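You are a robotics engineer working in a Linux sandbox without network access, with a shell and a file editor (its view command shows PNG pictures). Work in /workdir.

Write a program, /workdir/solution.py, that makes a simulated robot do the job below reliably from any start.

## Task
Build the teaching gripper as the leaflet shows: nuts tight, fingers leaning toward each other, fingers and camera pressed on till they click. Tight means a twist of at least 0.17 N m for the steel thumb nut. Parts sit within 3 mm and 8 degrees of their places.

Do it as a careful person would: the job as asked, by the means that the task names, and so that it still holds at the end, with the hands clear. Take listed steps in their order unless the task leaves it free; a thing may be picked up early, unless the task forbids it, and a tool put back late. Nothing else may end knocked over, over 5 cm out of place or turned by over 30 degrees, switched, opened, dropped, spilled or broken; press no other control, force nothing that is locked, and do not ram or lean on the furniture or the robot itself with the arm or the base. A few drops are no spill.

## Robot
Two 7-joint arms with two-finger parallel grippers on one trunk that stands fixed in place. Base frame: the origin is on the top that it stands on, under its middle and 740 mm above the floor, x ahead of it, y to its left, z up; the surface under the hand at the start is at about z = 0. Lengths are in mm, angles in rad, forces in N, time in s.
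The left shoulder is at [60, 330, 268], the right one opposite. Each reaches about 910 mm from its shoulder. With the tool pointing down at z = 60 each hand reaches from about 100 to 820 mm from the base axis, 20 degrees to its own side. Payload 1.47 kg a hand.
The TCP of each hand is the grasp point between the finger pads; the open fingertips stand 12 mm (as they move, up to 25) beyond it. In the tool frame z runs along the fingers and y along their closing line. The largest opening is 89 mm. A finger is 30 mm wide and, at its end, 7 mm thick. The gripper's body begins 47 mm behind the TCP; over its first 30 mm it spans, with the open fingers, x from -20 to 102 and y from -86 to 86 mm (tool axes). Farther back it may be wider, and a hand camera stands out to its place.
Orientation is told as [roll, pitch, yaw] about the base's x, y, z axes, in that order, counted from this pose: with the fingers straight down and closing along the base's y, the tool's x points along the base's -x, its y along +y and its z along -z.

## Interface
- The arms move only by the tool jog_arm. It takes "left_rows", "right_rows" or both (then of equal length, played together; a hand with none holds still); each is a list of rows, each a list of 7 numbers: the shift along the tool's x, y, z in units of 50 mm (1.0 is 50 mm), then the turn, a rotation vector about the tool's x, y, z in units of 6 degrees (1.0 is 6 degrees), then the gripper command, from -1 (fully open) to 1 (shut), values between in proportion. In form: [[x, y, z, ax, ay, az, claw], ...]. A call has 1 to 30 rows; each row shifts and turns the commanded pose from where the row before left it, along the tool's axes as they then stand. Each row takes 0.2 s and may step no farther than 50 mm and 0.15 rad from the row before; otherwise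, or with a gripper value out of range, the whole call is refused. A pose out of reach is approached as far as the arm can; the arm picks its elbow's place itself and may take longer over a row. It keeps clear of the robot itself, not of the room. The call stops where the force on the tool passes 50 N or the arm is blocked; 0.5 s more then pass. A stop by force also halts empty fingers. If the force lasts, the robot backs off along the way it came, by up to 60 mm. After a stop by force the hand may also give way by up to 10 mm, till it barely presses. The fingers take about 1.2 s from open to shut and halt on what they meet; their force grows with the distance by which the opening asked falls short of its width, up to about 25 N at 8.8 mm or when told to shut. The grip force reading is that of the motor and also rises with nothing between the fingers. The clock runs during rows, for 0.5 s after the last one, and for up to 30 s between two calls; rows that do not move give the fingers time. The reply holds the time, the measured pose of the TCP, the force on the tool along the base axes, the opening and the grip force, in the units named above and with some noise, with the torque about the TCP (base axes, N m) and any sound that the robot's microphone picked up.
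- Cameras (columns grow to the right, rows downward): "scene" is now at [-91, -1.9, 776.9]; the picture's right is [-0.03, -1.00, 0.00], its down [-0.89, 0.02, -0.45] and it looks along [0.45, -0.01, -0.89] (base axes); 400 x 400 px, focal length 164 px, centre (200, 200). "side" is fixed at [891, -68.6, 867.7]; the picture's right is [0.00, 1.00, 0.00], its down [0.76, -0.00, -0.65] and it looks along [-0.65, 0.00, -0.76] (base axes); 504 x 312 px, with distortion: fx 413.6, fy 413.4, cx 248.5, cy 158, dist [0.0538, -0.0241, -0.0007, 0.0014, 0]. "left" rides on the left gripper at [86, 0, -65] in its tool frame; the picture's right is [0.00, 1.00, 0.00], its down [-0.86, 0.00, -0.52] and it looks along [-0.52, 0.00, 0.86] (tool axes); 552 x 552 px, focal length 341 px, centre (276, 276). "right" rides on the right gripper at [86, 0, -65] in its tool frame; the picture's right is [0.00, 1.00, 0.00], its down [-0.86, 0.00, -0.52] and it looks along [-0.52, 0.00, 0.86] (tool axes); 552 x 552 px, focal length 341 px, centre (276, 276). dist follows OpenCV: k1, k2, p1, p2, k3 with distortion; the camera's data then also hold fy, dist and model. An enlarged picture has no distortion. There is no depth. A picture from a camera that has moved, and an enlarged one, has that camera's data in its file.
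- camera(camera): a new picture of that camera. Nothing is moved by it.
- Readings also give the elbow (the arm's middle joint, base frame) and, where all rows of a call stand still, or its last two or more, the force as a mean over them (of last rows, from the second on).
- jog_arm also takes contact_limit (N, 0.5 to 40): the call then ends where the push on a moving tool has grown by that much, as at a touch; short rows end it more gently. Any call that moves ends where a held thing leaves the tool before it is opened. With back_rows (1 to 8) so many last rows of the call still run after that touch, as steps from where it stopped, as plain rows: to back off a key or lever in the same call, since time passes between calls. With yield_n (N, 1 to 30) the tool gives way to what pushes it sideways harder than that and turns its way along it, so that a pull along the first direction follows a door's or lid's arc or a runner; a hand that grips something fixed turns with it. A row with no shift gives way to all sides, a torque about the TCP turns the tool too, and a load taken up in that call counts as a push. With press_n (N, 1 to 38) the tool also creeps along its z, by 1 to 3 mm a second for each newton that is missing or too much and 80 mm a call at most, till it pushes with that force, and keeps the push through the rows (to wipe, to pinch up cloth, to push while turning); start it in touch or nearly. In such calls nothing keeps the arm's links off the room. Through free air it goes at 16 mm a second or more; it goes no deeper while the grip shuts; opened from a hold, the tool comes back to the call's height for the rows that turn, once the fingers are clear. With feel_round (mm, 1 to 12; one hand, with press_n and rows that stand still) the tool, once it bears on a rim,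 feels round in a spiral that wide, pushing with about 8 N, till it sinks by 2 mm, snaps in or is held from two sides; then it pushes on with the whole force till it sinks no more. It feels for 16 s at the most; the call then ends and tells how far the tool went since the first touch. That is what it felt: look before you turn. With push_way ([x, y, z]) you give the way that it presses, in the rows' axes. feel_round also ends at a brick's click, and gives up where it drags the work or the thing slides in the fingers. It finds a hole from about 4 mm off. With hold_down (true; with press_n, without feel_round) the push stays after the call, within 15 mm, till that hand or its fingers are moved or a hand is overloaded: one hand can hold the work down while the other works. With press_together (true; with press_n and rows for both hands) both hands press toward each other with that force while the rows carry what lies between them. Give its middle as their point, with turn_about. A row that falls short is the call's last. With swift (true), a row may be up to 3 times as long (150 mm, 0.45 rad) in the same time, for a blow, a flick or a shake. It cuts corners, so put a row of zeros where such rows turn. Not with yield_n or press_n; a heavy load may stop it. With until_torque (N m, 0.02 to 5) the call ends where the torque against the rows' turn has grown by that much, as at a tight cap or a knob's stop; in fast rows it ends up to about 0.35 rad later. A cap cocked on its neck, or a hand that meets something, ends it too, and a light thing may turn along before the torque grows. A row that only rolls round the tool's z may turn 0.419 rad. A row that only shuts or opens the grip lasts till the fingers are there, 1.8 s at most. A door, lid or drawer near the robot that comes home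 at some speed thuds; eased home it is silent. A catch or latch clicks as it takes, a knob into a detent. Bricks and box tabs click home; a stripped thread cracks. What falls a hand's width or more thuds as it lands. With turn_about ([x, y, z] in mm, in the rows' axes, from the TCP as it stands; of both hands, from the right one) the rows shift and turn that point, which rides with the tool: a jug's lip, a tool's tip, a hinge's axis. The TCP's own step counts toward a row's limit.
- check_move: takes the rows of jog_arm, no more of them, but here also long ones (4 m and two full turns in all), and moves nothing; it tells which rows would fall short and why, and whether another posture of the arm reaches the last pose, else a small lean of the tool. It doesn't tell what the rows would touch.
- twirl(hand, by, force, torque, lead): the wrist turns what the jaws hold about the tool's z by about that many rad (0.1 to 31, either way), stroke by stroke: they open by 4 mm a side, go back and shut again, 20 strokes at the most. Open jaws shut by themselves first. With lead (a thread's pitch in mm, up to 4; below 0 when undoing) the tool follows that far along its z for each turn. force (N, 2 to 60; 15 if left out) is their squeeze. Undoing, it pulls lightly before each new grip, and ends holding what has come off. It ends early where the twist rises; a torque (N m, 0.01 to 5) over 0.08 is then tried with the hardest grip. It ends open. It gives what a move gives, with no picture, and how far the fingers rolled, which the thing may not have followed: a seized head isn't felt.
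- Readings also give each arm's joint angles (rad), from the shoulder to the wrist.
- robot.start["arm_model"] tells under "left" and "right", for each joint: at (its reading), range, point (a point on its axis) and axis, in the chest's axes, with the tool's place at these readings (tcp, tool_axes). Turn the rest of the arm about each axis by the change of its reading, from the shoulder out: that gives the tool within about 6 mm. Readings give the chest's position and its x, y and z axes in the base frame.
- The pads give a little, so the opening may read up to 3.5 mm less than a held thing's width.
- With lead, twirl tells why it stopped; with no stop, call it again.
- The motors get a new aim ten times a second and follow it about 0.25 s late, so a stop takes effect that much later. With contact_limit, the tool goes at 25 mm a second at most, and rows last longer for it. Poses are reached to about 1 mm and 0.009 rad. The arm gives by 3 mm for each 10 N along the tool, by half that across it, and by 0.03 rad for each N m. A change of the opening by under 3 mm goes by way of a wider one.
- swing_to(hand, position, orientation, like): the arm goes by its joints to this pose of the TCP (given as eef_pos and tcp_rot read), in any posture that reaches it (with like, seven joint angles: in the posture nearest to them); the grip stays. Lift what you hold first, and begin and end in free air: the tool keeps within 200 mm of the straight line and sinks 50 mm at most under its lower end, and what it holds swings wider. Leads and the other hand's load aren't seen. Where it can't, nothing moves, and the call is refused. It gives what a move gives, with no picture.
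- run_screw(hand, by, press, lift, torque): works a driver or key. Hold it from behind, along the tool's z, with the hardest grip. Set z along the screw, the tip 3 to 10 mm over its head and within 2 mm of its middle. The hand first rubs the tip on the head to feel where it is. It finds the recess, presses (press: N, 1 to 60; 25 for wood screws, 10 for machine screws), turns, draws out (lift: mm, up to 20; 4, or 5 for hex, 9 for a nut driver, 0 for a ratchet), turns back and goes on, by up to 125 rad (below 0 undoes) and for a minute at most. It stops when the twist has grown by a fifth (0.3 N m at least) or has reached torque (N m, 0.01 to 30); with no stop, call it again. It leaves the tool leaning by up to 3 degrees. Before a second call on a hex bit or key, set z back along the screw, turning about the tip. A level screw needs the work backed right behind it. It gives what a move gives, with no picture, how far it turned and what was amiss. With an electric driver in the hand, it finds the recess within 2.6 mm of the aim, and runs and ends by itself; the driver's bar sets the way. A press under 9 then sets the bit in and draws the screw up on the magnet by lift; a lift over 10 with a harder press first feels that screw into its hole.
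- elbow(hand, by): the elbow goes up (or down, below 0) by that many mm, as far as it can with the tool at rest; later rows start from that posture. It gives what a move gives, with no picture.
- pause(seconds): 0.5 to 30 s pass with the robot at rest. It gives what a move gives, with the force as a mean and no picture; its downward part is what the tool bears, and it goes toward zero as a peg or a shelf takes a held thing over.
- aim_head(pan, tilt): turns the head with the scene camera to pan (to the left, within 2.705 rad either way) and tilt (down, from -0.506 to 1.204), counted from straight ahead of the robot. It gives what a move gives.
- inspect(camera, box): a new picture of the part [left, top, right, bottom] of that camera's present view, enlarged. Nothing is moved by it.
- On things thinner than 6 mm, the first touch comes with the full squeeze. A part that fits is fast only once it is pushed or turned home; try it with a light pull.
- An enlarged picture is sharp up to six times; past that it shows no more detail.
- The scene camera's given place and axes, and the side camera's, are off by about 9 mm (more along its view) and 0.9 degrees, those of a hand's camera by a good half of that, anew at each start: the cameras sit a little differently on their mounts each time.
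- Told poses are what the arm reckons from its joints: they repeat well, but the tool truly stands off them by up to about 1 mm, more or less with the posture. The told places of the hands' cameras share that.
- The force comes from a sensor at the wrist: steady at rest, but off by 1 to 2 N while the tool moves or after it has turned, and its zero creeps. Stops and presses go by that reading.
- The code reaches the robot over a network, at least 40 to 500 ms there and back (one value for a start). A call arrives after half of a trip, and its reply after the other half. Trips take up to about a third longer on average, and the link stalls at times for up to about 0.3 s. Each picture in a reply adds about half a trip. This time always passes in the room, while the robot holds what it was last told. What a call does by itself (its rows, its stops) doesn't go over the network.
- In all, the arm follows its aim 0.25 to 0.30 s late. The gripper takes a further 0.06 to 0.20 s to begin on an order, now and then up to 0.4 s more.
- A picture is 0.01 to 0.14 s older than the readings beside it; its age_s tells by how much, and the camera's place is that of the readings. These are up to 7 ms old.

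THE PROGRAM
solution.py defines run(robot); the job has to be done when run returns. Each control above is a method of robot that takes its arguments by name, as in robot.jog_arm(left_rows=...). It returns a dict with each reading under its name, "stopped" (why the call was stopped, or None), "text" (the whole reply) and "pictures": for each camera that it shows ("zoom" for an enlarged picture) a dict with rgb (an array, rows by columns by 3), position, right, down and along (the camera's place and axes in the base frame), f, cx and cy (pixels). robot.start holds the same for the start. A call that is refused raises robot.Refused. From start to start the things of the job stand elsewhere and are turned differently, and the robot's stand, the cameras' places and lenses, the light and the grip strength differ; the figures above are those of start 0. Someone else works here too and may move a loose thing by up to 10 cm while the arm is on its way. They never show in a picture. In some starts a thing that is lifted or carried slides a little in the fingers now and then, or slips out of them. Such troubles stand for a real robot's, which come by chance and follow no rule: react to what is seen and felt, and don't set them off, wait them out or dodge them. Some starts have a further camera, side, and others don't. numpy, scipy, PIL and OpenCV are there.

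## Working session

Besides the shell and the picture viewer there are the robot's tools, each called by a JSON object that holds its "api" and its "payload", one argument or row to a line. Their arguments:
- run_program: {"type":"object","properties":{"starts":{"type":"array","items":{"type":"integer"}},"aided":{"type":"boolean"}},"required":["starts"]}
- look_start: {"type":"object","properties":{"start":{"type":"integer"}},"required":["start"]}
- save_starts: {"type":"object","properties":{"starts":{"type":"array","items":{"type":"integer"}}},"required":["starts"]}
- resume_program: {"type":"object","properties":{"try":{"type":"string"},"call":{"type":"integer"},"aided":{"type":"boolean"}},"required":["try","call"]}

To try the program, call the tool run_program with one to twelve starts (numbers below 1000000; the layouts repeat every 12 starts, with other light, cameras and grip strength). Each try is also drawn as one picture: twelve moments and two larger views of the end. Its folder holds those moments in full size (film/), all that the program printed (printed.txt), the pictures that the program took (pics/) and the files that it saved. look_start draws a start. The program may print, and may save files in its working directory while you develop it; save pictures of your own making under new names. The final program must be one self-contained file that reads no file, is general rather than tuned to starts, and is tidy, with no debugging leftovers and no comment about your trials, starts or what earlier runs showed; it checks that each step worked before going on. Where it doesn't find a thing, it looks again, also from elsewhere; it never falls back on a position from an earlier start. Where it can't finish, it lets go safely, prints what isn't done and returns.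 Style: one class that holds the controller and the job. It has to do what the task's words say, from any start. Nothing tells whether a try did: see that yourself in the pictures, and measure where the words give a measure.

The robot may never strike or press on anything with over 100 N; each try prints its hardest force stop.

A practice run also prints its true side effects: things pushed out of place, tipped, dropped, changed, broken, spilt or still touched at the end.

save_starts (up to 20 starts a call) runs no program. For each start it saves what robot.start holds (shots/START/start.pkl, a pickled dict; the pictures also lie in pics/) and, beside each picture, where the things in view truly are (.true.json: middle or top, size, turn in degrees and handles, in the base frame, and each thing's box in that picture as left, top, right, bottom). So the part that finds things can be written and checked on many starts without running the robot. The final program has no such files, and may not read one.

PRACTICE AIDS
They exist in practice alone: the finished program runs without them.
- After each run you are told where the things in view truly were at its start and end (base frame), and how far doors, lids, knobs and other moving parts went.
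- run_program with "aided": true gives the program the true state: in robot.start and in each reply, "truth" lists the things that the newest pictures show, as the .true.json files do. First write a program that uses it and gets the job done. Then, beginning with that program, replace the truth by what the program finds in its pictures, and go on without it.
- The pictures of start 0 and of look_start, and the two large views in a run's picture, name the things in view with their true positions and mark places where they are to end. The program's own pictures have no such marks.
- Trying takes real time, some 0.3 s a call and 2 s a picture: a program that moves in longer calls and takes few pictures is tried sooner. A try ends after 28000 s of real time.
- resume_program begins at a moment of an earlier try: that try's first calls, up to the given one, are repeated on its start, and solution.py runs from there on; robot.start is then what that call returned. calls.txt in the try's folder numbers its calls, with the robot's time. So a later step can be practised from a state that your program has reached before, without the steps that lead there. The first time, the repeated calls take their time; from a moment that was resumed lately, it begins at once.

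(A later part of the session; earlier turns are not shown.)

View /workdir/pics/a.png

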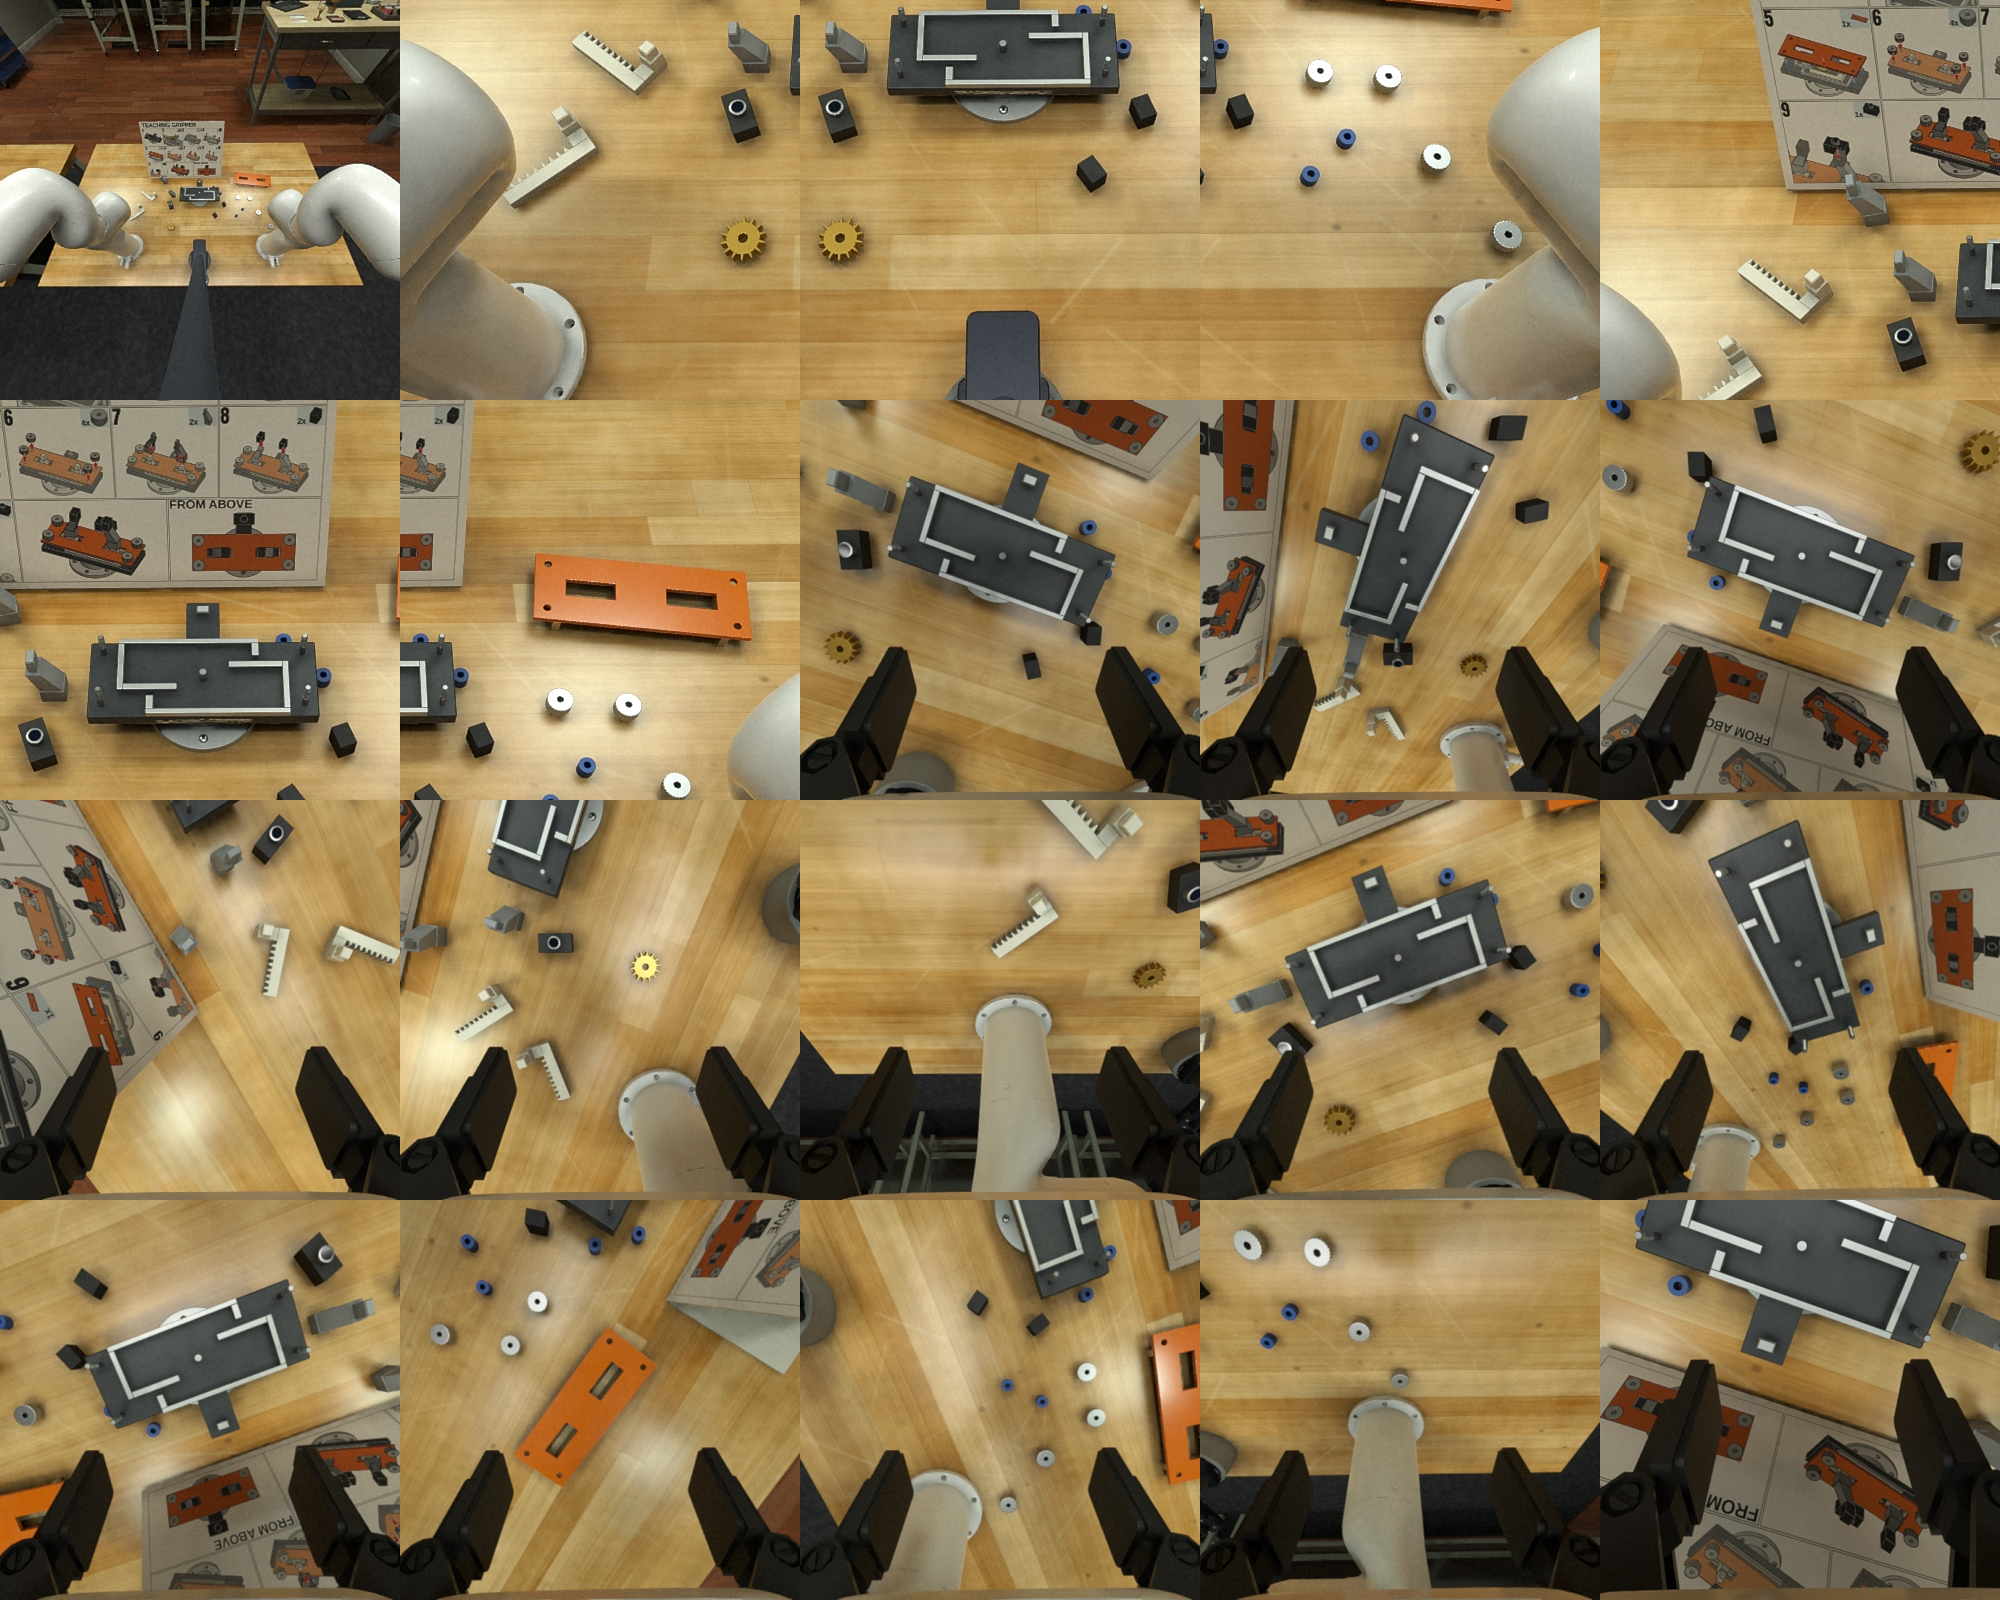

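{"api": "run_program", "payload": {
  "starts": [0,1,2,3,4,5,6,7,8,9,11],
  "aided": true
}}

```text
start 0: the program ran to its end; ended at 60 s after 46 calls; force stops 0; side effects: none; picture: runs/008_start0/film.png
truly, at the start (base frame, mm): brass pinion middle [236.0, 118.0, 6.0], turned -108.0 degrees; toothed rack middle [250.0, 276.0, 20.0], turned -101.0 degrees; toothed rack middle [337.0, 283.0, 20.0], turned -75.0 degrees; spacer middle [219.0, -90.0, 7.0], turned -117.0 degrees; spacer middle [120.0, -188.0, 7.0], turned -117.0 degrees; spacer middle [397.0, -123.0, 7.0], turned -89.0 degrees; spacer middle [207.0, -229.0, 7.0], turned -99.0 degrees; slotted cover middle [469.0, -313.0, 19.0], turned -93.0 degrees; rubber tip middle [263.0, 14.0, 12.0], turned -63.0 degrees; rubber tip middle [210.0, 5.0, 12.0], turned -77.0 degrees; steel thumb nut middle [187.0, -294.0, 8.0], turned -122.0 degrees; steel thumb nut middle [194.0, -372.0, 8.0], turned -90.0 degrees; steel thumb nut middle [318.0, -266.0, 8.0], turned -79.0 degrees; steel thumb nut middle [275.0, -332.0, 8.0], turned -117.0 degrees; gripper finger middle [370.0, 154.0, 34.0], turned -64.0 degrees; gripper finger middle [415.0, 276.0, 34.0], turned -88.0 degrees
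truly, at the end (base frame, mm): brass pinion middle [236.0, 118.0, 6.0], turned -108.0 degrees; toothed rack middle [250.0, 276.0, 20.0], turned -101.0 degrees; toothed rack middle [337.0, 283.0, 20.0], turned -75.0 degrees; spacer middle [219.0, -90.0, 7.0], turned -117.0 degrees; spacer middle [120.0, -188.0, 7.0], turned -117.0 degrees; spacer middle [397.0, -123.0, 7.0], turned -89.0 degrees; spacer middle [207.0, -229.0, 7.0], turned -99.0 degrees; slotted cover middle [469.0, -313.0, 19.0], turned -93.0 degrees; rubber tip middle [263.0, 14.0, 12.0], turned -63.0 degrees; rubber tip middle [210.0, 5.0, 12.0], turned -77.0 degrees; steel thumb nut middle [187.0, -294.0, 8.0], turned -122.0 degrees; steel thumb nut middle [194.0, -372.0, 8.0], turned -90.0 degrees; steel thumb nut middle [318.0, -266.0, 8.0], turned -79.0 degrees; steel thumb nut middle [275.0, -332.0, 8.0], turned -117.0 degrees; gripper finger middle [370.0, 154.0, 34.0], turned -64.0 degrees; gripper finger middle [415.0, 276.0, 34.0], turned -88.0 degrees
1  1.382 -0.701] dq [ 0.001  0.     0.001  0.001  0.001 -0.    -0.001] max move 1.55 real 2.7 sim 2.7 None
shot over (552, 552, 3) 340.8 1.1
swing left [264.792 350.    233.298] err [ 0.408  0.3    0.402 -0.003  0.003  0.004] q [-0.034 -0.815 -0.038  2.658 -0.037  1.472 -0.05 ] dq [ 0.004  0.005 -0.007 -0.003 -0.001  0.003  0.005] max move 0.69 real 1.8 sim 1.8 None
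shot over (552, 552, 3) 340.8 1.6
swing left [170. 660. 330.] err [-0.2    0.6    0.6   -0.002 -0.003  0.002] q [-1.042 -0.451 -0.163  2.175 -0.072  1.413 -1.352] dq [ 0.011  0.001 -0.012 -0.002 -0.     0.002  0.003] max move 1.31 real 2.4 sim 2.7 None
swing right [277.09   19.258 193.497] err [-0.49   0.442  0.303 -0.003 -0.    -0.002] q [ 0.919 -0.169  0.258  2.356 -0.396  0.969  1.753] dq [-0.074 -0.     0.075 -0.003  0.014  0.001 -0.009] max move 3.11 real 4.2 sim 4.3 None
shot base (552, 552, 3) 340.8 1.2
swing right [330.222   0.611 203.812] err [ 0.178 -0.411 -0.412 -0.001 -0.003 -0.   ] q [ 0.746 -0.114  0.135  2.239  0.018  1.016 -0.351] dq [ 0.097  0.001 -0.093  0.002 -0.016 -0.002  0.012] max move 2.09 real 3.2 sim 3.4 None
shot base (552, 552, 3) 340.8 0.8
swing right [382.91  -19.258 193.497] err [ 0.19   0.058 -0.397  0.004  0.005 -0.001] q [ 0.593  0.118  0.028  1.996  0.313  1.256 -2.303] dq [ 0.091  0.002 -0.1   -0.001  0.015  0.006 -0.015] max move 1.96 real 3.1 sim 3.2 None
shot base (552, 552, 3) 340.8 1.2
shot jaws (552, 552, 3) 495.0 0.9
shot jaws (552, 552, 3) 495.0 0.8
swing right [ 448.024 -278.539  238.496] err [ 0.176 -0.461  0.004  0.003 -0.002 -0.001] q [-0.114 -0.121  0.066  2.141  0.323  1.339 -2.253] dq [ 0.018 -0.001 -0.021  0.002  0.002 -0.004 -0.002] max move 0.80 real 2.2 sim 1.8 None
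shot over (552, 552, 3) 340.8 1.0
swing right [ 200.83  -202.668  238.496] err [-0.43   0.168 -0.396 -0.004 -0.001  0.003] q [ 0.545 -1.507 -0.083  2.982  0.151  1.382 -0.701] dq [ 0.     0.001  0.004  0.001  0.003 -0.    -0.002] max move 1.55 real 2.6 sim 2.8 None
shot over (552, 552, 3) 340.8 1.0
swing right [ 264.792 -350.     233.298] err [ 0.308  0.1    0.202  0.     0.003 -0.002] q [-0.034 -0.815 -0.037  2.658 -0.037  1.473 -0.05 ] dq [ 0.003  0.005 -0.001 -0.003 -0.     0.     0.003] max move 0.69 real 1.7 sim 1.8 None
shot over (552, 552, 3) 340.8 1.3
swing right [ 170. -660.  330.] err [-0.7   -0.3    0.1    0.002 -0.002 -0.004] q [-1.042 -0.452 -0.163  2.176 -0.072  1.413 -1.352] dq [ 0.002  0.    -0.003 -0.003 -0.     0.002  0.001] max move 1.30 real 2.6 sim 2.5 None

start 1: the program ran to its end; ended at 81 s after 46 calls; force stops 0; side effects: none; picture: runs/008_start1/film.png
truly, at the start (base frame, mm): brass pinion middle [279.0, 158.0, 6.0], turned -103.0 degrees; toothed rack middle [206.0, 316.0, 20.0], turned -83.0 degrees; toothed rack middle [275.0, 247.0, 20.0], turned -89.0 degrees; spacer middle [100.0, -42.0, 7.0], turned -95.0 degrees; spacer middle [219.0, -187.0, 7.0], turned -77.0 degrees; spacer middle [174.0, -150.0, 7.0], turned -122.0 degrees; spacer middle [294.0, -217.0, 7.0], turned -109.0 degrees; slotted cover middle [421.0, -212.0, 19.0], turned -83.0 degrees; rubber tip middle [186.0, -77.0, 12.0], turned -74.0 degrees; rubber tip middle [241.0, -61.0, 12.0], turned -66.0 degrees; steel thumb nut middle [333.0, -174.0, 8.0], turned -126.0 degrees; steel thumb nut middle [180.0, -257.0, 8.0], turned -58.0 degrees; steel thumb nut middle [275.0, -284.0, 8.0], turned -76.0 degrees; steel thumb nut middle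 [195.0, -359.0, 8.0], turned -105.0 degrees; gripper finger middle [459.0, 124.0, 34.0], turned -96.0 degrees; gripper finger middle [389.0, 289.0, 34.0], turned -108.0 degrees
truly, at the end (base frame, mm): brass pinion middle [279.0, 158.0, 6.0], turned -103.0 degrees; toothed rack middle [206.0, 316.0, 20.0], turned -83.0 degrees; toothed rack middle [275.0, 247.0, 20.0], turned -89.0 degrees; spacer middle [100.0, -42.0, 7.0], turned -95.0 degrees; spacer middle [219.0, -187.0, 7.0], turned -77.0 degrees; spacer middle [174.0, -150.0, 7.0], turned -122.0 degrees; spacer middle [294.0, -217.0, 7.0], turned -109.0 degrees; slotted cover middle [421.0, -212.0, 19.0], turned -83.0 degrees; rubber tip middle [186.0, -77.0, 12.0], turned -74.0 degrees; rubber tip middle [241.0, -61.0, 12.0], turned -66.0 degrees; steel thumb nut middle [333.0, -174.0, 8.0], turned -126.0 degrees; steel thumb nut middle [180.0, -257.0, 8.0], turned -58.0 degrees; steel thumb nut middle [275.0, -284.0, 8.0], turned -76.0 degrees; steel thumb nut middle [195.0, -359.0, 8.0], turned -105.0 degrees; gripper finger middle [459.0, 124.0, 34.0], turned -96.0 degrees; gripper finger middle [389.0, 289.0, 34.0], turned -108.0 degrees
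  0.152  1.382 -0.701] dq [-0.002 -0.003 -0.004  0.001  0.     0.002 -0.002] max move 1.55 real 4.2 sim 4.4 None
shot over (552, 552, 3) 340.8 3.4
swing left [264.792 350.    233.298] err [-0.092 -0.1    0.002 -0.002 -0.002  0.006] q [-0.034 -0.815 -0.036  2.658 -0.036  1.473 -0.05 ] dq [ 0.006 -0.004 -0.006  0.002 -0.002  0.     0.006] max move 0.69 real 2.7 sim 2.5 None
shot over (552, 552, 3) 340.8 7.0
swing left [170. 660. 330.] err [-0.4    0.6    0.5   -0.005 -0.001 -0.   ] q [-1.043 -0.452 -0.162  2.175 -0.071  1.414 -1.352] dq [-0.004  0.007  0.001 -0.007  0.003  0.005 -0.004] max move 1.31 real 3.5 sim 3.3 None
swing right [277.09   19.258 193.497] err [-0.19   0.442  0.003 -0.003  0.003  0.006] q [ 0.924 -0.169  0.253  2.356 -0.397  0.969  1.753] dq [-0.053 -0.     0.051 -0.002  0.011 -0.002 -0.015] max move 3.11 real 5.2 sim 4.6 None
shot base (552, 552, 3) 340.8 4.1
swing right [330.222   0.611 203.812] err [ 0.378  0.189  0.488 -0.003  0.001 -0.002] q [ 0.749 -0.115  0.132  2.239  0.018  1.017 -0.351] dq [ 0.01   0.003 -0.01  -0.005 -0.004  0.006  0.005] max move 2.09 real 4.4 sim 4.0 None
shot base (552, 552, 3) 340.8 3.0
swing right [382.91  -19.258 193.497] err [ 0.49  -0.242 -0.097  0.002 -0.     0.001] q [ 0.587  0.117  0.033  1.996  0.312  1.257 -2.303] dq [ 0.024  0.002 -0.024 -0.001  0.004 -0.002 -0.006] max move 1.96 real 4.6 sim 4.2 None
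shot base (552, 552, 3) 340.8 2.1
shot jaws (552, 552, 3) 495.0 1.7
shot jaws (552, 552, 3) 495.0 2.2
swing right [ 448.024 -278.539  238.496] err [0.476 0.939 0.304 0.    0.    0.   ] q [-0.11  -0.121  0.061  2.141  0.322  1.339 -2.253] dq [ 0.051  0.002 -0.045 -0.001 -0.004 -0.002  0.007] max move 0.72 real 2.9 sim 2.7 None
shot over (552, 552, 3) 340.8 2.8
swing right [ 200.83  -202.668  238.496] err [-0.13   0.168  0.004  0.002 -0.005  0.003] q [ 0.545 -1.507 -0.084  2.982  0.15   1.383 -0.701] dq [-0.    -0.004 -0.     0.003  0.002 -0.001 -0.006] max move 1.54 real 4.9 sim 4.3 None
shot over (552, 552, 3) 340.8 1.7
swing right [ 264.792 -350.     233.298] err [-0.492 -0.4   -0.698  0.002  0.003 -0.002] q [-0.034 -0.815 -0.037  2.658 -0.037  1.473 -0.05 ] dq [ 0.004  0.002 -0.005  0.    -0.001  0.     0.001] max move 0.70 real 2.5 sim 2.7 None
shot over (552, 552, 3) 340.8 2.4
swing right [ 170. -660.  330.] err [-0.4   -0.5    0.4    0.004 -0.003 -0.003] q [-1.042 -0.451 -0.162  2.175 -0.072  1.414 -1.352] dq [ 0.007  0.001 -0.009 -0.004 -0.     0.003  0.003] max move 1.30 real 3.5 sim 3.4 None

start 2: the program ran to its end; ended at 62 s after 46 calls; force stops 0; side effects: none; picture: runs/008_start2/film.png
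truly, at the start (base frame, mm): brass pinion middle [277.0, 185.0, 6.0], turned -110.0 degrees; toothed rack middle [256.0, 327.0, 20.0], turned -74.0 degrees; toothed rack middle [365.0, 291.0, 20.0], turned -83.0 degrees; spacer middle [118.0, -107.0, 7.0], turned -72.0 degrees; spacer middle [271.0, -131.0, 7.0], turned -114.0 degrees; spacer middle [235.0, -181.0, 7.0], turned -74.0 degrees; spacer middle [215.0, -146.0, 7.0], turned -103.0 degrees; slotted cover middle [508.0, -280.0, 19.0], turned -111.0 degrees; rubber tip middle [230.0, 96.0, 12.0], turned -71.0 degrees; rubber tip middle [203.0, 13.0, 12.0], turned -67.0 degrees; steel thumb nut middle [213.0, -317.0, 8.0], turned -121.0 degrees; steel thumb nut middle [252.0, -395.0, 8.0], turned -68.0 degrees; steel thumb nut middle [361.0, -277.0, 8.0], turned -100.0 degrees; steel thumb nut middle [334.0, -339.0, 8.0], turned -77.0 degrees; gripper finger middle [313.0, 117.0, 34.0], turned -86.0 degrees; gripper finger middle [426.0, 275.0, 34.0], turned -116.0 degrees
truly, at the end (base frame, mm): brass pinion middle [277.0, 185.0, 6.0], turned -110.0 degrees; toothed rack middle [256.0, 327.0, 20.0], turned -74.0 degrees; toothed rack middle [365.0, 291.0, 20.0], turned -83.0 degrees; spacer middle [118.0, -107.0, 7.0], turned -72.0 degrees; spacer middle [271.0, -131.0, 7.0], turned -114.0 degrees; spacer middle [235.0, -181.0, 7.0], turned -74.0 degrees; spacer middle [215.0, -146.0, 7.0], turned -103.0 degrees; slotted cover middle [508.0, -280.0, 19.0], turned -111.0 degrees; rubber tip middle [230.0, 96.0, 12.0], turned -71.0 degrees; rubber tip middle [203.0, 13.0, 12.0], turned -67.0 degrees; steel thumb nut middle [213.0, -317.0, 8.0], turned -121.0 degrees; steel thumb nut middle [252.0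, -395.0, 8.0], turned -68.0 degrees; steel thumb nut middle [361.0, -277.0, 8.0], turned -100.0 degrees; steel thumb nut middle [334.0, -339.0, 8.0], turned -77.0 degrees; gripper finger middle [313.0, 117.0, 34.0], turned -86.0 degrees; gripper finger middle [426.0, 275.0, 34.0], turned -116.0 degrees
2  1.382 -0.701] dq [ 0.003  0.008  0.003  0.     0.002 -0.005 -0.001] max move 1.54 real 3.0 sim 2.9 None
shot over (552, 552, 3) 340.8 1.9
swing left [264.792 350.    233.298] err [ 0.208 -0.6   -0.298 -0.002 -0.002  0.001] q [-0.034 -0.815 -0.036  2.658 -0.036  1.472 -0.05 ] dq [ 0.004 -0.002 -0.004  0.002 -0.001 -0.001  0.003] max move 0.68 real 2.0 sim 1.9 None
shot over (552, 552, 3) 340.8 1.6
swing left [170. 660. 330.] err [-0.2   -0.6    0.    -0.005 -0.001  0.005] q [-1.043 -0.452 -0.162  2.176 -0.071  1.413 -1.352] dq [ 0.006  0.002 -0.006 -0.003 -0.001  0.006  0.006] max move 1.30 real 2.6 sim 2.6 None
swing right [277.09   19.258 193.497] err [-0.29   0.242 -0.197 -0.001  0.004 -0.   ] q [ 0.917 -0.168  0.26   2.356 -0.396  0.968  1.753] dq [-0.057 -0.001  0.054 -0.002  0.014 -0.001 -0.011] max move 3.10 real 4.9 sim 4.3 None
shot base (552, 552, 3) 340.8 1.5
swing right [330.222   0.611 203.812] err [-0.322  0.089  0.088  0.004  0.001 -0.   ] q [ 0.744 -0.115  0.138  2.239  0.018  1.016 -0.351] dq [-0.009 -0.002  0.007  0.002  0.005 -0.002 -0.003] max move 2.09 real 3.2 sim 3.5 None
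shot base (552, 552, 3) 340.8 1.2
swing right [382.91  -19.258 193.497] err [-0.01  -0.242  0.403 -0.001  0.002  0.003] q [ 0.59   0.118  0.031  1.996  0.312  1.256 -2.303] dq [-0.002  0.002  0.    -0.003 -0.001  0.004 -0.003] max move 1.95 real 2.9 sim 3.4 None
shot base (552, 552, 3) 340.8 1.7
shot jaws (552, 552, 3) 495.0 1.0
shot jaws (552, 552, 3) 495.0 1.1
swing right [ 448.024 -278.539  238.496] err [ 0.376 -0.261 -0.196  0.001 -0.003  0.002] q [-0.111 -0.121  0.063  2.141  0.322  1.339 -2.253] dq [ 0.015  0.001 -0.016  0.001 -0.001 -0.004 -0.004] max move 0.70 real 2.3 sim 1.8 None
shot over (552, 552, 3) 340.8 1.3
swing right [ 200.83  -202.668  238.496] err [-0.53   0.268 -0.196  0.001  0.002  0.005] q [ 0.545 -1.508 -0.083  2.983  0.151  1.383 -0.701] dq [ 0.    -0.    -0.001  0.     0.001  0.001 -0.002] max move 1.56 real 2.9 sim 2.8 None
shot over (552, 552, 3) 340.8 0.9
swing right [ 264.792 -350.     233.298] err [ 0.508  0.    -0.298  0.003  0.003 -0.004] q [-0.034 -0.816 -0.036  2.659 -0.037  1.473 -0.05 ] dq [ 0.004  0.006 -0.008 -0.003 -0.001 -0.002  0.003] max move 0.69 real 1.7 sim 1.9 None
shot over (552, 552, 3) 340.8 1.2
swing right [ 170. -660.  330.] err [ 0.1   -0.5   -0.1    0.004  0.003 -0.002] q [-1.042 -0.452 -0.163  2.176 -0.072  1.413 -1.352] dq [ 0.014  0.003 -0.012 -0.005 -0.005  0.004  0.006] max move 1.30 real 2.6 sim 3.0 None

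start 3: the program ran to its end; ended at 60 s after 46 calls; force stops 0; side effects: none; picture: runs/008_start3/film.png
truly, at the start (base frame, mm): brass pinion middle [354.0, 125.0, 6.0], turned -106.0 degrees; toothed rack middle [222.0, 185.0, 20.0], turned -64.0 degrees; toothed rack middle [365.0, 263.0, 20.0], turned -86.0 degrees; spacer middle [316.0, -244.0, 7.0], turned -57.0 degrees; spacer middle [176.0, -126.0, 7.0], turned -105.0 degrees; spacer middle [157.0, -48.0, 7.0], turned -117.0 degrees; spacer middle [308.0, -168.0, 7.0], turned -63.0 degrees; slotted cover middle [453.0, -287.0, 19.0], turned -76.0 degrees; rubber tip middle [265.0, 54.0, 12.0], turned -77.0 degrees; rubber tip middle [247.0, 95.0, 12.0], turned -125.0 degrees; steel thumb nut middle [181.0, -293.0, 8.0], turned -63.0 degrees; steel thumb nut middle [237.0, -267.0, 8.0], turned -62.0 degrees; steel thumb nut middle [277.0, -326.0, 8.0], turned -88.0 degrees; steel thumb nut middle [258.0, -384.0, 8.0], turned -79.0 degrees; gripper finger middle [497.0, 181.0, 34.0], turned -90.0 degrees; gripper finger middle [498.0, 283.0, 34.0], turned -103.0 degrees
truly, at the end (base frame, mm): brass pinion middle [354.0, 125.0, 6.0], turned -106.0 degrees; toothed rack middle [222.0, 185.0, 20.0], turned -64.0 degrees; toothed rack middle [365.0, 263.0, 20.0], turned -86.0 degrees; spacer middle [316.0, -244.0, 7.0], turned -57.0 degrees; spacer middle [176.0, -126.0, 7.0], turned -105.0 degrees; spacer middle [157.0, -48.0, 7.0], turned -117.0 degrees; spacer middle [308.0, -168.0, 7.0], turned -63.0 degrees; slotted cover middle [453.0, -287.0, 19.0], turned -76.0 degrees; rubber tip middle [265.0, 54.0, 12.0], turned -77.0 degrees; rubber tip middle [247.0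, 95.0, 12.0], turned -125.0 degrees; steel thumb nut middle [181.0, -293.0, 8.0], turned -63.0 degrees; steel thumb nut middle [237.0, -267.0, 8.0], turned -62.0 degrees; steel thumb nut middle [277.0, -326.0, 8.0], turned -88.0 degrees; steel thumb nut middle [258.0, -384.0, 8.0], turned -79.0 degrees; gripper finger middle [497.0, 181.0, 34.0], turned -90.0 degrees; gripper finger middle [498.0, 283.0, 34.0], turned -103.0 degrees
 2.982  0.151  1.383 -0.701] dq [-0.002  0.004 -0.003 -0.001  0.001 -0.001 -0.001] max move 1.55 real 4.6 sim 3.6 None
shot over (552, 552, 3) 340.8 3.2
swing left [264.792 350.    233.298] err [ 0.208  0.2   -0.198 -0.002  0.001 -0.003] q [-0.034 -0.815 -0.037  2.658 -0.037  1.473 -0.05 ] dq [ 0.008  0.002 -0.008 -0.002 -0.003  0.    -0.001] max move 0.69 real 2.3 sim 1.8 None
shot over (552, 552, 3) 340.8 4.3
swing left [170. 660. 330.] err [-0.3    0.4    0.1   -0.002 -0.002  0.002] q [-1.042 -0.452 -0.163  2.175 -0.072  1.413 -1.352] dq [-0.007  0.003  0.004 -0.002  0.004  0.001 -0.002] max move 1.30 real 3.3 sim 2.6 None
swing right [277.09   19.258 193.497] err [-0.19   0.142 -0.597 -0.005  0.001 -0.001] q [ 0.917 -0.169  0.261  2.356 -0.395  0.969  1.753] dq [-0.057  0.003  0.055 -0.003  0.011  0.    -0.008] max move 3.11 real 6.2 sim 4.3 None
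shot base (552, 552, 3) 340.8 2.9
swing right [330.222   0.611 203.812] err [ 0.478  0.289  0.288 -0.004  0.001 -0.002] q [ 0.743 -0.115  0.138  2.239  0.019  1.017 -0.351] dq [ 0.009  0.005 -0.009 -0.007 -0.003  0.006  0.004] max move 2.10 real 4.4 sim 3.4 None
shot base (552, 552, 3) 340.8 2.3
swing right [382.91  -19.258 193.497] err [ 0.19   0.158  0.003 -0.001 -0.001  0.002] q [ 0.593  0.118  0.028  1.996  0.312  1.256 -2.303] dq [ 0.013  0.001 -0.012 -0.001 -0.    -0.001 -0.001] max move 1.96 real 4.7 sim 3.2 None
shot base (552, 552, 3) 340.8 2.4
shot jaws (552, 552, 3) 495.0 1.0
shot jaws (552, 552, 3) 495.0 1.2
swing right [ 448.024 -278.539  238.496] err [ 0.176 -1.161  0.304  0.    -0.003 -0.005] q [-0.113 -0.121  0.064  2.141  0.322  1.339 -2.253] dq [ 0.027 -0.003 -0.027  0.002 -0.003 -0.004  0.003] max move 0.72 real 2.4 sim 1.6 None
shot over (552, 552, 3) 340.8 1.7
swing right [ 200.83  -202.668  238.496] err [ 0.07   0.168  0.004 -0.002 -0.001  0.001] q [ 0.545 -1.508 -0.083  2.983  0.151  1.384 -0.701] dq [-0.002  0.004  0.003 -0.002  0.003 -0.002 -0.004] max move 1.55 real 2.7 sim 2.7 None
shot over (552, 552, 3) 340.8 1.5
swing right [ 264.792 -350.     233.298] err [ 0.008 -0.4    0.302  0.003 -0.002 -0.002] q [-0.034 -0.816 -0.036  2.658 -0.037  1.473 -0.05 ] dq [ 0.001 -0.001 -0.006 -0.    -0.    -0.    -0.001] max move 0.69 real 2.2 sim 1.9 None
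shot over (552, 552, 3) 340.8 2.7
swing right [ 170. -660.  330.] err [ 0.1 -0.3  0.1  0.   0.   0. ] q [-1.042 -0.452 -0.163  2.175 -0.072  1.413 -1.352] dq [ 0.007  0.002 -0.005 -0.002 -0.001  0.001  0.003] max move 1.30 real 3.6 sim 2.6 None

start 4: the program ran to its end; ended at 57 s after 46 calls; force stops 0; side effects: none; picture: runs/008_start4/film.png
truly, at the start (base frame, mm): brass pinion middle [223.0, 102.0, 6.0], turned -57.0 degrees; toothed rack middle [221.0, 266.0, 20.0], turned -87.0 degrees; toothed rack middle [295.0, 281.0, 20.0], turned -78.0 degrees; spacer middle [161.0, -172.0, 7.0], turned -108.0 degrees; spacer middle [85.0, -94.0, 7.0], turned -92.0 degrees; spacer middle [390.0, -38.0, 7.0], turned -91.0 degrees; spacer middle [269.0, -262.0, 7.0], turned -82.0 degrees; slotted cover middle [437.0, -306.0, 19.0], turned -98.0 degrees; rubber tip middle [167.0, -3.0, 12.0], turned -56.0 degrees; rubber tip middle [259.0, -66.0, 12.0], turned -110.0 degrees; steel thumb nut middle [349.0, -256.0, 8.0], turned -76.0 degrees; steel thumb nut middle [349.0, -316.0, 8.0], turned -85.0 degrees; gripper finger middle [435.0, 66.0, 34.0], turned -77.0 degrees; gripper finger middle [434.0, 201.0, 34.0], turned -119.0 degrees; wrist camera middle [378.0, 190.0, 15.0], turned 33.0 degrees; leaflet middle [575.0, 130.0, 133.0], turned -93.0 degrees
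truly, at the end (base frame, mm): brass pinion middle [223.0, 102.0, 6.0], turned -57.0 degrees; toothed rack middle [221.0, 266.0, 20.0], turned -87.0 degrees; toothed rack middle [295.0, 281.0, 20.0], turned -78.0 degrees; spacer middle [161.0, -172.0, 7.0], turned -108.0 degrees; spacer middle [85.0, -94.0, 7.0], turned -92.0 degrees; spacer middle [390.0, -38.0, 7.0], turned -91.0 degrees; slotted cover middle [437.0, -306.0, 19.0], turned -98.0 degrees; rubber tip middle [167.0, -3.0, 12.0], turned -56.0 degrees; rubber tip middle [259.0, -66.0, 12.0], turned -110.0 degrees; steel thumb nut middle [349.0, -256.0, 8.0], turned -76.0 degrees; steel thumb nut middle [349.0, -316.0, 8.0], turned -85.0 degrees; gripper finger middle [435.0, 66.0, 34.0], turned -77.0 degrees; gripper finger middle [434.0, 201.0, 34.0], turned -119.0 degrees; wrist camera middle [378.0, 190.0, 15.0], turned 33.0 degrees
   1.383 -0.701] dq [-0.    -0.001  0.007  0.     0.002 -0.001  0.001] max move 1.55 real 2.4 sim 2.6 None
shot over (552, 552, 3) 340.8 1.2
swing left [264.792 350.    233.298] err [ 0.408 -0.2    0.502 -0.002  0.003 -0.   ] q [-0.034 -0.815 -0.037  2.658 -0.037  1.473 -0.05 ] dq [ 0.006  0.005 -0.005 -0.005 -0.001  0.002  0.003] max move 0.69 real 1.8 sim 1.6 None
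shot over (552, 552, 3) 340.8 0.8
swing left [170. 660. 330.] err [-0.9    0.2    0.4   -0.003 -0.001  0.002] q [-1.042 -0.452 -0.162  2.175 -0.072  1.413 -1.352] dq [ 0.002  0.002 -0.006 -0.002  0.002  0.004 -0.001] max move 1.30 real 2.3 sim 2.3 None
swing right [277.09   19.258 193.497] err [-0.19   0.442  0.203  0.001 -0.002  0.002] q [ 0.92  -0.169  0.257  2.356 -0.396  0.969  1.753] dq [-0.033 -0.002  0.033  0.     0.005 -0.004 -0.004] max move 3.11 real 4.4 sim 4.2 None
shot base (552, 552, 3) 340.8 1.1
swing right [330.222   0.611 203.812] err [ 0.478  0.389 -0.112 -0.003 -0.001 -0.003] q [ 0.748 -0.115  0.133  2.239  0.018  1.017 -0.351] dq [ 0.027  0.003 -0.025 -0.003 -0.008  0.001  0.009] max move 2.10 real 3.0 sim 3.2 None
shot base (552, 552, 3) 340.8 0.8
swing right [382.91  -19.258 193.497] err [-0.01  -0.242 -0.097  0.003 -0.003  0.002] q [ 0.591  0.118  0.029  1.995  0.312  1.257 -2.303] dq [ 0.034 -0.001 -0.036  0.003  0.006 -0.002 -0.008] max move 1.96 real 3.0 sim 3.0 None
shot base (552, 552, 3) 340.8 1.3
shot jaws (552, 552, 3) 495.0 0.7
shot jaws (552, 552, 3) 495.0 0.8
swing right [ 448.024 -278.539  238.496] err [ 0.076  0.839  0.404 -0.001 -0.002  0.001] q [-0.114 -0.12   0.065  2.14   0.323  1.339 -2.253] dq [ 0.028 -0.002 -0.025  0.002 -0.004 -0.002  0.003] max move 0.74 real 2.4 sim 2.3 None
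shot over (552, 552, 3) 340.8 1.5
swing right [ 200.83  -202.668  238.496] err [ 0.27  -0.132 -0.196  0.003  0.003  0.001] q [ 0.545 -1.507 -0.083  2.982  0.151  1.383 -0.701] dq [-0.002  0.003 -0.006  0.001 -0.001 -0.001 -0.002] max move 1.55 real 3.6 sim 3.4 None
shot over (552, 552, 3) 340.8 0.8
swing right [ 264.792 -350.     233.298] err [ 0.908 -0.1    0.202  0.003  0.    -0.002] q [-0.034 -0.816 -0.037  2.658 -0.037  1.473 -0.05 ] dq [ 0.006  0.004 -0.008 -0.003 -0.001 -0.     0.003] max move 0.69 real 1.7 sim 1.7 None
shot over (552, 552, 3) 340.8 1.1
swing right [ 170. -660.  330.] err [ 0.    -0.3    0.5   -0.002 -0.002 -0.003] q [-1.042 -0.452 -0.163  2.175 -0.072  1.414 -1.352] dq [ 0.002  0.    -0.003 -0.    -0.    -0.002  0.005] max move 1.30 real 2.4 sim 2.3 None

start 5: the program ran to its end; ended at 73 s after 46 calls; force stops 0; side effects: none; picture: runs/008_start5/film.png
truly, at the start (base frame, mm): brass pinion middle [238.0, 195.0, 6.0], turned -123.0 degrees; toothed rack middle [143.0, 227.0, 20.0], turned -113.0 degrees; toothed rack middle [256.0, 290.0, 20.0], turned -123.0 degrees; spacer middle [237.0, -149.0, 7.0], turned -117.0 degrees; spacer middle [322.0, -229.0, 7.0], turned -81.0 degrees; spacer middle [276.0, -165.0, 7.0], turned -73.0 degrees; spacer middle [258.0, -231.0, 7.0], turned -61.0 degrees; slotted cover middle [407.0, -277.0, 19.0], turned -98.0 degrees; rubber tip middle [164.0, 24.0, 12.0], turned -66.0 degrees; rubber tip middle [215.0, 6.0, 12.0], turned -113.0 degrees; steel thumb nut middle [157.0, -240.0, 8.0], turned -84.0 degrees; steel thumb nut middle [194.0, -374.0, 8.0], turned -108.0 degrees; steel thumb nut middle [265.0, -278.0, 8.0], turned -72.0 degrees; steel thumb nut middle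 [294.0, -381.0, 8.0], turned -64.0 degrees; gripper finger middle [351.0, 258.0, 34.0], turned -62.0 degrees; gripper finger middle [494.0, 220.0, 34.0], turned -114.0 degrees
truly, at the end (base frame, mm): brass pinion middle [238.0, 195.0, 6.0], turned -123.0 degrees; toothed rack middle [143.0, 227.0, 20.0], turned -113.0 degrees; toothed rack middle [256.0, 290.0, 20.0], turned -123.0 degrees; spacer middle [237.0, -149.0, 7.0], turned -117.0 degrees; spacer middle [322.0, -229.0, 7.0], turned -81.0 degrees; spacer middle [276.0, -165.0, 7.0], turned -73.0 degrees; spacer middle [258.0, -231.0, 7.0], turned -61.0 degrees; slotted cover middle [407.0, -277.0, 19.0], turned -98.0 degrees; rubber tip middle [164.0, 24.0, 12.0], turned -66.0 degrees; rubber tip middle [215.0, 6.0, 12.0], turned -113.0 degrees; steel thumb nut middle [157.0, -240.0, 8.0], turned -84.0 degrees; steel thumb nut middle [194.0, -374.0, 8.0], turned -108.0 degrees; steel thumb nut middle [265.0, -278.0, 8.0], turned -72.0 degrees; steel thumb nut middle [294.0, -381.0, 8.0], turned -64.0 degrees; gripper finger middle [351.0, 258.0, 34.0], turned -62.0 degrees; gripper finger middle [494.0, 220.0, 34.0], turned -114.0 degrees
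   1.383 -0.701] dq [ 0.003 -0.001  0.004  0.002  0.002 -0.002  0.001] max move 1.54 real 3.2 sim 3.2 None
shot over (552, 552, 3) 340.8 3.8
swing left [264.792 350.    233.298] err [ 0.408  0.1   -0.398 -0.003  0.     0.004] q [-0.033 -0.815 -0.038  2.658 -0.038  1.472 -0.05 ] dq [ 0.005  0.002 -0.007 -0.    -0.    -0.001  0.005] max move 0.69 real 2.9 sim 2.4 None
shot over (552, 552, 3) 340.8 4.4
swing left [170. 660. 330.] err [-0.2   -0.2   -0.3   -0.002 -0.002 -0.002] q [-1.042 -0.451 -0.163  2.175 -0.072  1.413 -1.352] dq [ 0.011 -0.001 -0.008  0.    -0.001  0.002  0.001] max move 1.31 real 3.5 sim 3.1 None
swing right [277.09   19.258 193.497] err [-0.69   0.242  0.303 -0.001 -0.003 -0.001] q [ 0.918 -0.168  0.26   2.355 -0.396  0.968  1.753] dq [-0.026 -0.001  0.026  0.001  0.003  0.001 -0.001] max move 3.10 real 7.5 sim 4.5 None
shot base (552, 552, 3) 340.8 3.0
swing right [330.222   0.611 203.812] err [-0.122  0.189 -0.412  0.     0.    -0.003] q [ 0.742 -0.114  0.14   2.238  0.019  1.016 -0.351] dq [ 0.04   0.001 -0.041  0.001 -0.005 -0.     0.007] max move 2.10 real 4.5 sim 3.8 None
shot base (552, 552, 3) 340.8 4.1
swing right [382.91  -19.258 193.497] err [-0.31  -0.242 -0.397  0.003 -0.001  0.001] q [ 0.594  0.118  0.027  1.995  0.313  1.256 -2.303] dq [ 0.036 -0.001 -0.039  0.003  0.006 -0.001 -0.008] max move 1.96 real 3.5 sim 3.7 None
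shot base (552, 552, 3) 340.8 1.5
shot jaws (552, 552, 3) 495.0 1.8
shot jaws (552, 552, 3) 495.0 1.6
swing right [ 448.024 -278.539  238.496] err [-0.024  0.639  0.304  0.001 -0.003  0.006] q [-0.117 -0.121  0.069  2.141  0.323  1.339 -2.253] dq [ 0.073  0.001 -0.069  0.001 -0.005 -0.004  0.   ] max move 0.75 real 2.4 sim 2.6 None
shot over (552, 552, 3) 340.8 2.5
swing right [ 200.83  -202.668  238.496] err [-0.13   0.068 -0.296 -0.003  0.003  0.001] q [ 0.545 -1.506 -0.082  2.983  0.152  1.382 -0.701] dq [-0.002  0.005 -0.    -0.002  0.002  0.    -0.002] max move 1.55 real 4.4 sim 4.0 None
shot over (552, 552, 3) 340.8 2.2
swing right [ 264.792 -350.     233.298] err [ 0.508  0.1    0.502  0.003  0.003 -0.002] q [-0.035 -0.815 -0.035  2.658 -0.036  1.472 -0.05 ] dq [ 0.005  0.005 -0.007 -0.005 -0.002  0.003  0.003] max move 0.69 real 2.1 sim 2.3 None
shot over (552, 552, 3) 340.8 2.8
swing right [ 170. -660.  330.] err [-0.2   -0.5    0.6    0.001 -0.004  0.002] q [-1.044 -0.453 -0.161  2.176 -0.071  1.413 -1.352] dq [ 0.002  0.001 -0.003 -0.001  0.001 -0.001 -0.004] max move 1.30 real 2.5 sim 3.2 None

start 6: the program ran to its end; ended at 64 s after 46 calls; force stops 0; side effects: none; picture: runs/008_start6/film.png
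truly, at the start (base frame, mm): brass pinion middle [166.0, 142.0, 6.0], turned -101.0 degrees; toothed rack middle [168.0, 297.0, 20.0], turned -75.0 degrees; toothed rack middle [289.0, 293.0, 20.0], turned -77.0 degrees; spacer middle [125.0, -85.0, 7.0], turned -61.0 degrees; spacer middle [224.0, -178.0, 7.0], turned -115.0 degrees; spacer middle [286.0, -114.0, 7.0], turned -77.0 degrees; spacer middle [264.0, -187.0, 7.0], turned -86.0 degrees; slotted cover middle [406.0, -328.0, 19.0], turned -83.0 degrees; rubber tip middle [228.0, -58.0, 12.0], turned -82.0 degrees; rubber tip middle [217.0, 82.0, 12.0], turned -106.0 degrees; steel thumb nut middle [124.0, -159.0, 8.0], turned -96.0 degrees; steel thumb nut middle [140.0, -211.0, 8.0], turned -118.0 degrees; steel thumb nut middle [326.0, -166.0, 8.0], turned -118.0 degrees; steel thumb nut middle [284.0, -316.0, 8.0], turned -71.0 degrees; gripper finger middle [444.0, 175.0, 34.0], turned -115.0 degrees; gripper finger middle [501.0, 266.0, 34.0], turned -59.0 degrees
truly, at the end (base frame, mm): brass pinion middle [166.0, 142.0, 6.0], turned -101.0 degrees; toothed rack middle [168.0, 297.0, 20.0], turned -75.0 degrees; toothed rack middle [289.0, 293.0, 20.0], turned -77.0 degrees; spacer middle [125.0, -85.0, 7.0], turned -61.0 degrees; spacer middle [224.0, -178.0, 7.0], turned -115.0 degrees; spacer middle [286.0, -114.0, 7.0], turned -77.0 degrees; spacer middle [264.0, -187.0, 7.0], turned -86.0 degrees; slotted cover middle [406.0, -328.0, 19.0], turned -83.0 degrees; rubber tip middle [228.0, -58.0, 12.0], turned -82.0 degrees; rubber tip middle [217.0, 82.0, 12.0], turned -106.0 degrees; steel thumb nut middle [124.0, -159.0, 8.0], turned -96.0 degrees; steel thumb nut middle [140.0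, -211.0, 8.0], turned -118.0 degrees; steel thumb nut middle [326.0, -166.0, 8.0], turned -118.0 degrees; steel thumb nut middle [284.0, -316.0, 8.0], turned -71.0 degrees; gripper finger middle [444.0, 175.0, 34.0], turned -115.0 degrees; gripper finger middle [501.0, 266.0, 34.0], turned -59.0 degrees
1  1.383 -0.701] dq [-0.002  0.005 -0.    -0.004  0.001 -0.001 -0.002] max move 1.54 real 4.8 sim 3.7 None
shot over (552, 552, 3) 340.8 5.3
swing left [264.792 350.    233.298] err [-0.192  0.     0.302 -0.002  0.     0.001] q [-0.034 -0.816 -0.037  2.659 -0.037  1.473 -0.05 ] dq [ 0.006  0.001 -0.005 -0.001 -0.003  0.     0.003] max move 0.69 real 2.3 sim 1.9 None
shot over (552, 552, 3) 340.8 3.1
swing left [170. 660. 330.] err [-0.5    0.3   -0.1   -0.003 -0.001 -0.   ] q [-1.042 -0.452 -0.163  2.176 -0.072  1.413 -1.352] dq [ 0.007  0.002 -0.008 -0.003 -0.001  0.002  0.001] max move 1.30 real 3.1 sim 2.7 None
swing right [277.09   19.258 193.497] err [-0.49   0.342  0.103  0.004 -0.001  0.001] q [ 0.917 -0.168  0.261  2.356 -0.396  0.968  1.753] dq [-0.076 -0.008  0.072  0.005  0.016 -0.01  -0.013] max move 3.10 real 7.2 sim 4.3 None
shot base (552, 552, 3) 340.8 4.2
swing right [330.222   0.611 203.812] err [ 0.278 -0.211 -0.412  0.001 -0.003 -0.001] q [ 0.745 -0.114  0.137  2.239  0.018  1.016 -0.351] dq [ 0.096 -0.001 -0.093  0.004 -0.015 -0.004  0.012] max move 2.09 real 4.5 sim 3.6 None
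shot base (552, 552, 3) 340.8 3.1
swing right [382.91  -19.258 193.497] err [-0.11  -0.442 -0.297 -0.    -0.    -0.002] q [ 0.59   0.119  0.031  1.996  0.312  1.256 -2.303] dq [ 0.094 -0.002 -0.099  0.002  0.011  0.001 -0.008] max move 1.96 real 3.8 sim 3.3 None
shot base (552, 552, 3) 340.8 3.4
shot jaws (552, 552, 3) 495.0 2.6
shot jaws (552, 552, 3) 495.0 1.7
swing right [ 448.024 -278.539  238.496] err [-0.124 -0.561  0.104 -0.    -0.002  0.   ] q [-0.111 -0.12   0.063  2.141  0.322  1.338 -2.253] dq [ 0.111 -0.002 -0.107  0.002 -0.011 -0.005  0.009] max move 0.80 real 2.7 sim 1.9 None
shot over (552, 552, 3) 340.8 1.2
swing right [ 200.83  -202.668  238.496] err [-0.53   0.168 -0.296 -0.    -0.002  0.001] q [ 0.545 -1.507 -0.083  2.983  0.151  1.382 -0.701] dq [-0.    -0.004  0.001  0.002  0.001  0.002 -0.001] max move 1.54 real 3.2 sim 2.9 None
shot over (552, 552, 3) 340.8 2.1
swing right [ 264.792 -350.     233.298] err [ 0.008 -0.1    0.402  0.003 -0.002 -0.   ] q [-0.034 -0.815 -0.036  2.659 -0.037  1.472 -0.05 ] dq [ 0.004 -0.002 -0.006 -0.001 -0.     0.001  0.001] max move 0.70 real 2.4 sim 2.0 None
shot over (552, 552, 3) 340.8 1.6
swing right [ 170. -660.  330.] err [ 0.1   -0.5    0.     0.002  0.     0.002] q [-1.042 -0.452 -0.163  2.176 -0.072  1.413 -1.352] dq [ 0.009  0.003 -0.006 -0.003 -0.003  0.002  0.003] max move 1.30 real 3.1 sim 2.8 None

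start 7: the program ran to its end; ended at 59 s after 46 calls; force stops 0; side effects: none; picture: runs/008_start7/film.png
truly, at the start (base frame, mm): brass pinion middle [241.0, 160.0, 6.0], turned -89.0 degrees; toothed rack middle [157.0, 198.0, 20.0], turned -82.0 degrees; toothed rack middle [340.0, 264.0, 20.0], turned -103.0 degrees; spacer middle [130.0, -119.0, 7.0], turned -86.0 degrees; spacer middle [334.0, -241.0, 7.0], turned -101.0 degrees; spacer middle [283.0, -149.0, 7.0], turned -84.0 degrees; spacer middle [195.0, -148.0, 7.0], turned -98.0 degrees; slotted cover middle [413.0, -252.0, 19.0], turned -93.0 degrees; rubber tip middle [225.0, -56.0, 12.0], turned -93.0 degrees; rubber tip middle [261.0, 11.0, 12.0], turned -94.0 degrees; steel thumb nut middle [141.0, -192.0, 8.0], turned -82.0 degrees; steel thumb nut middle [149.0, -348.0, 8.0], turned -75.0 degrees; steel thumb nut middle [270.0, -282.0, 8.0], turned -105.0 degrees; steel thumb nut middle [193.0, -280.0, 8.0], turned -54.0 degrees; gripper finger middle [465.0, 61.0, 34.0], turned -111.0 degrees; gripper finger middle [450.0, 198.0, 34.0], turned -79.0 degrees
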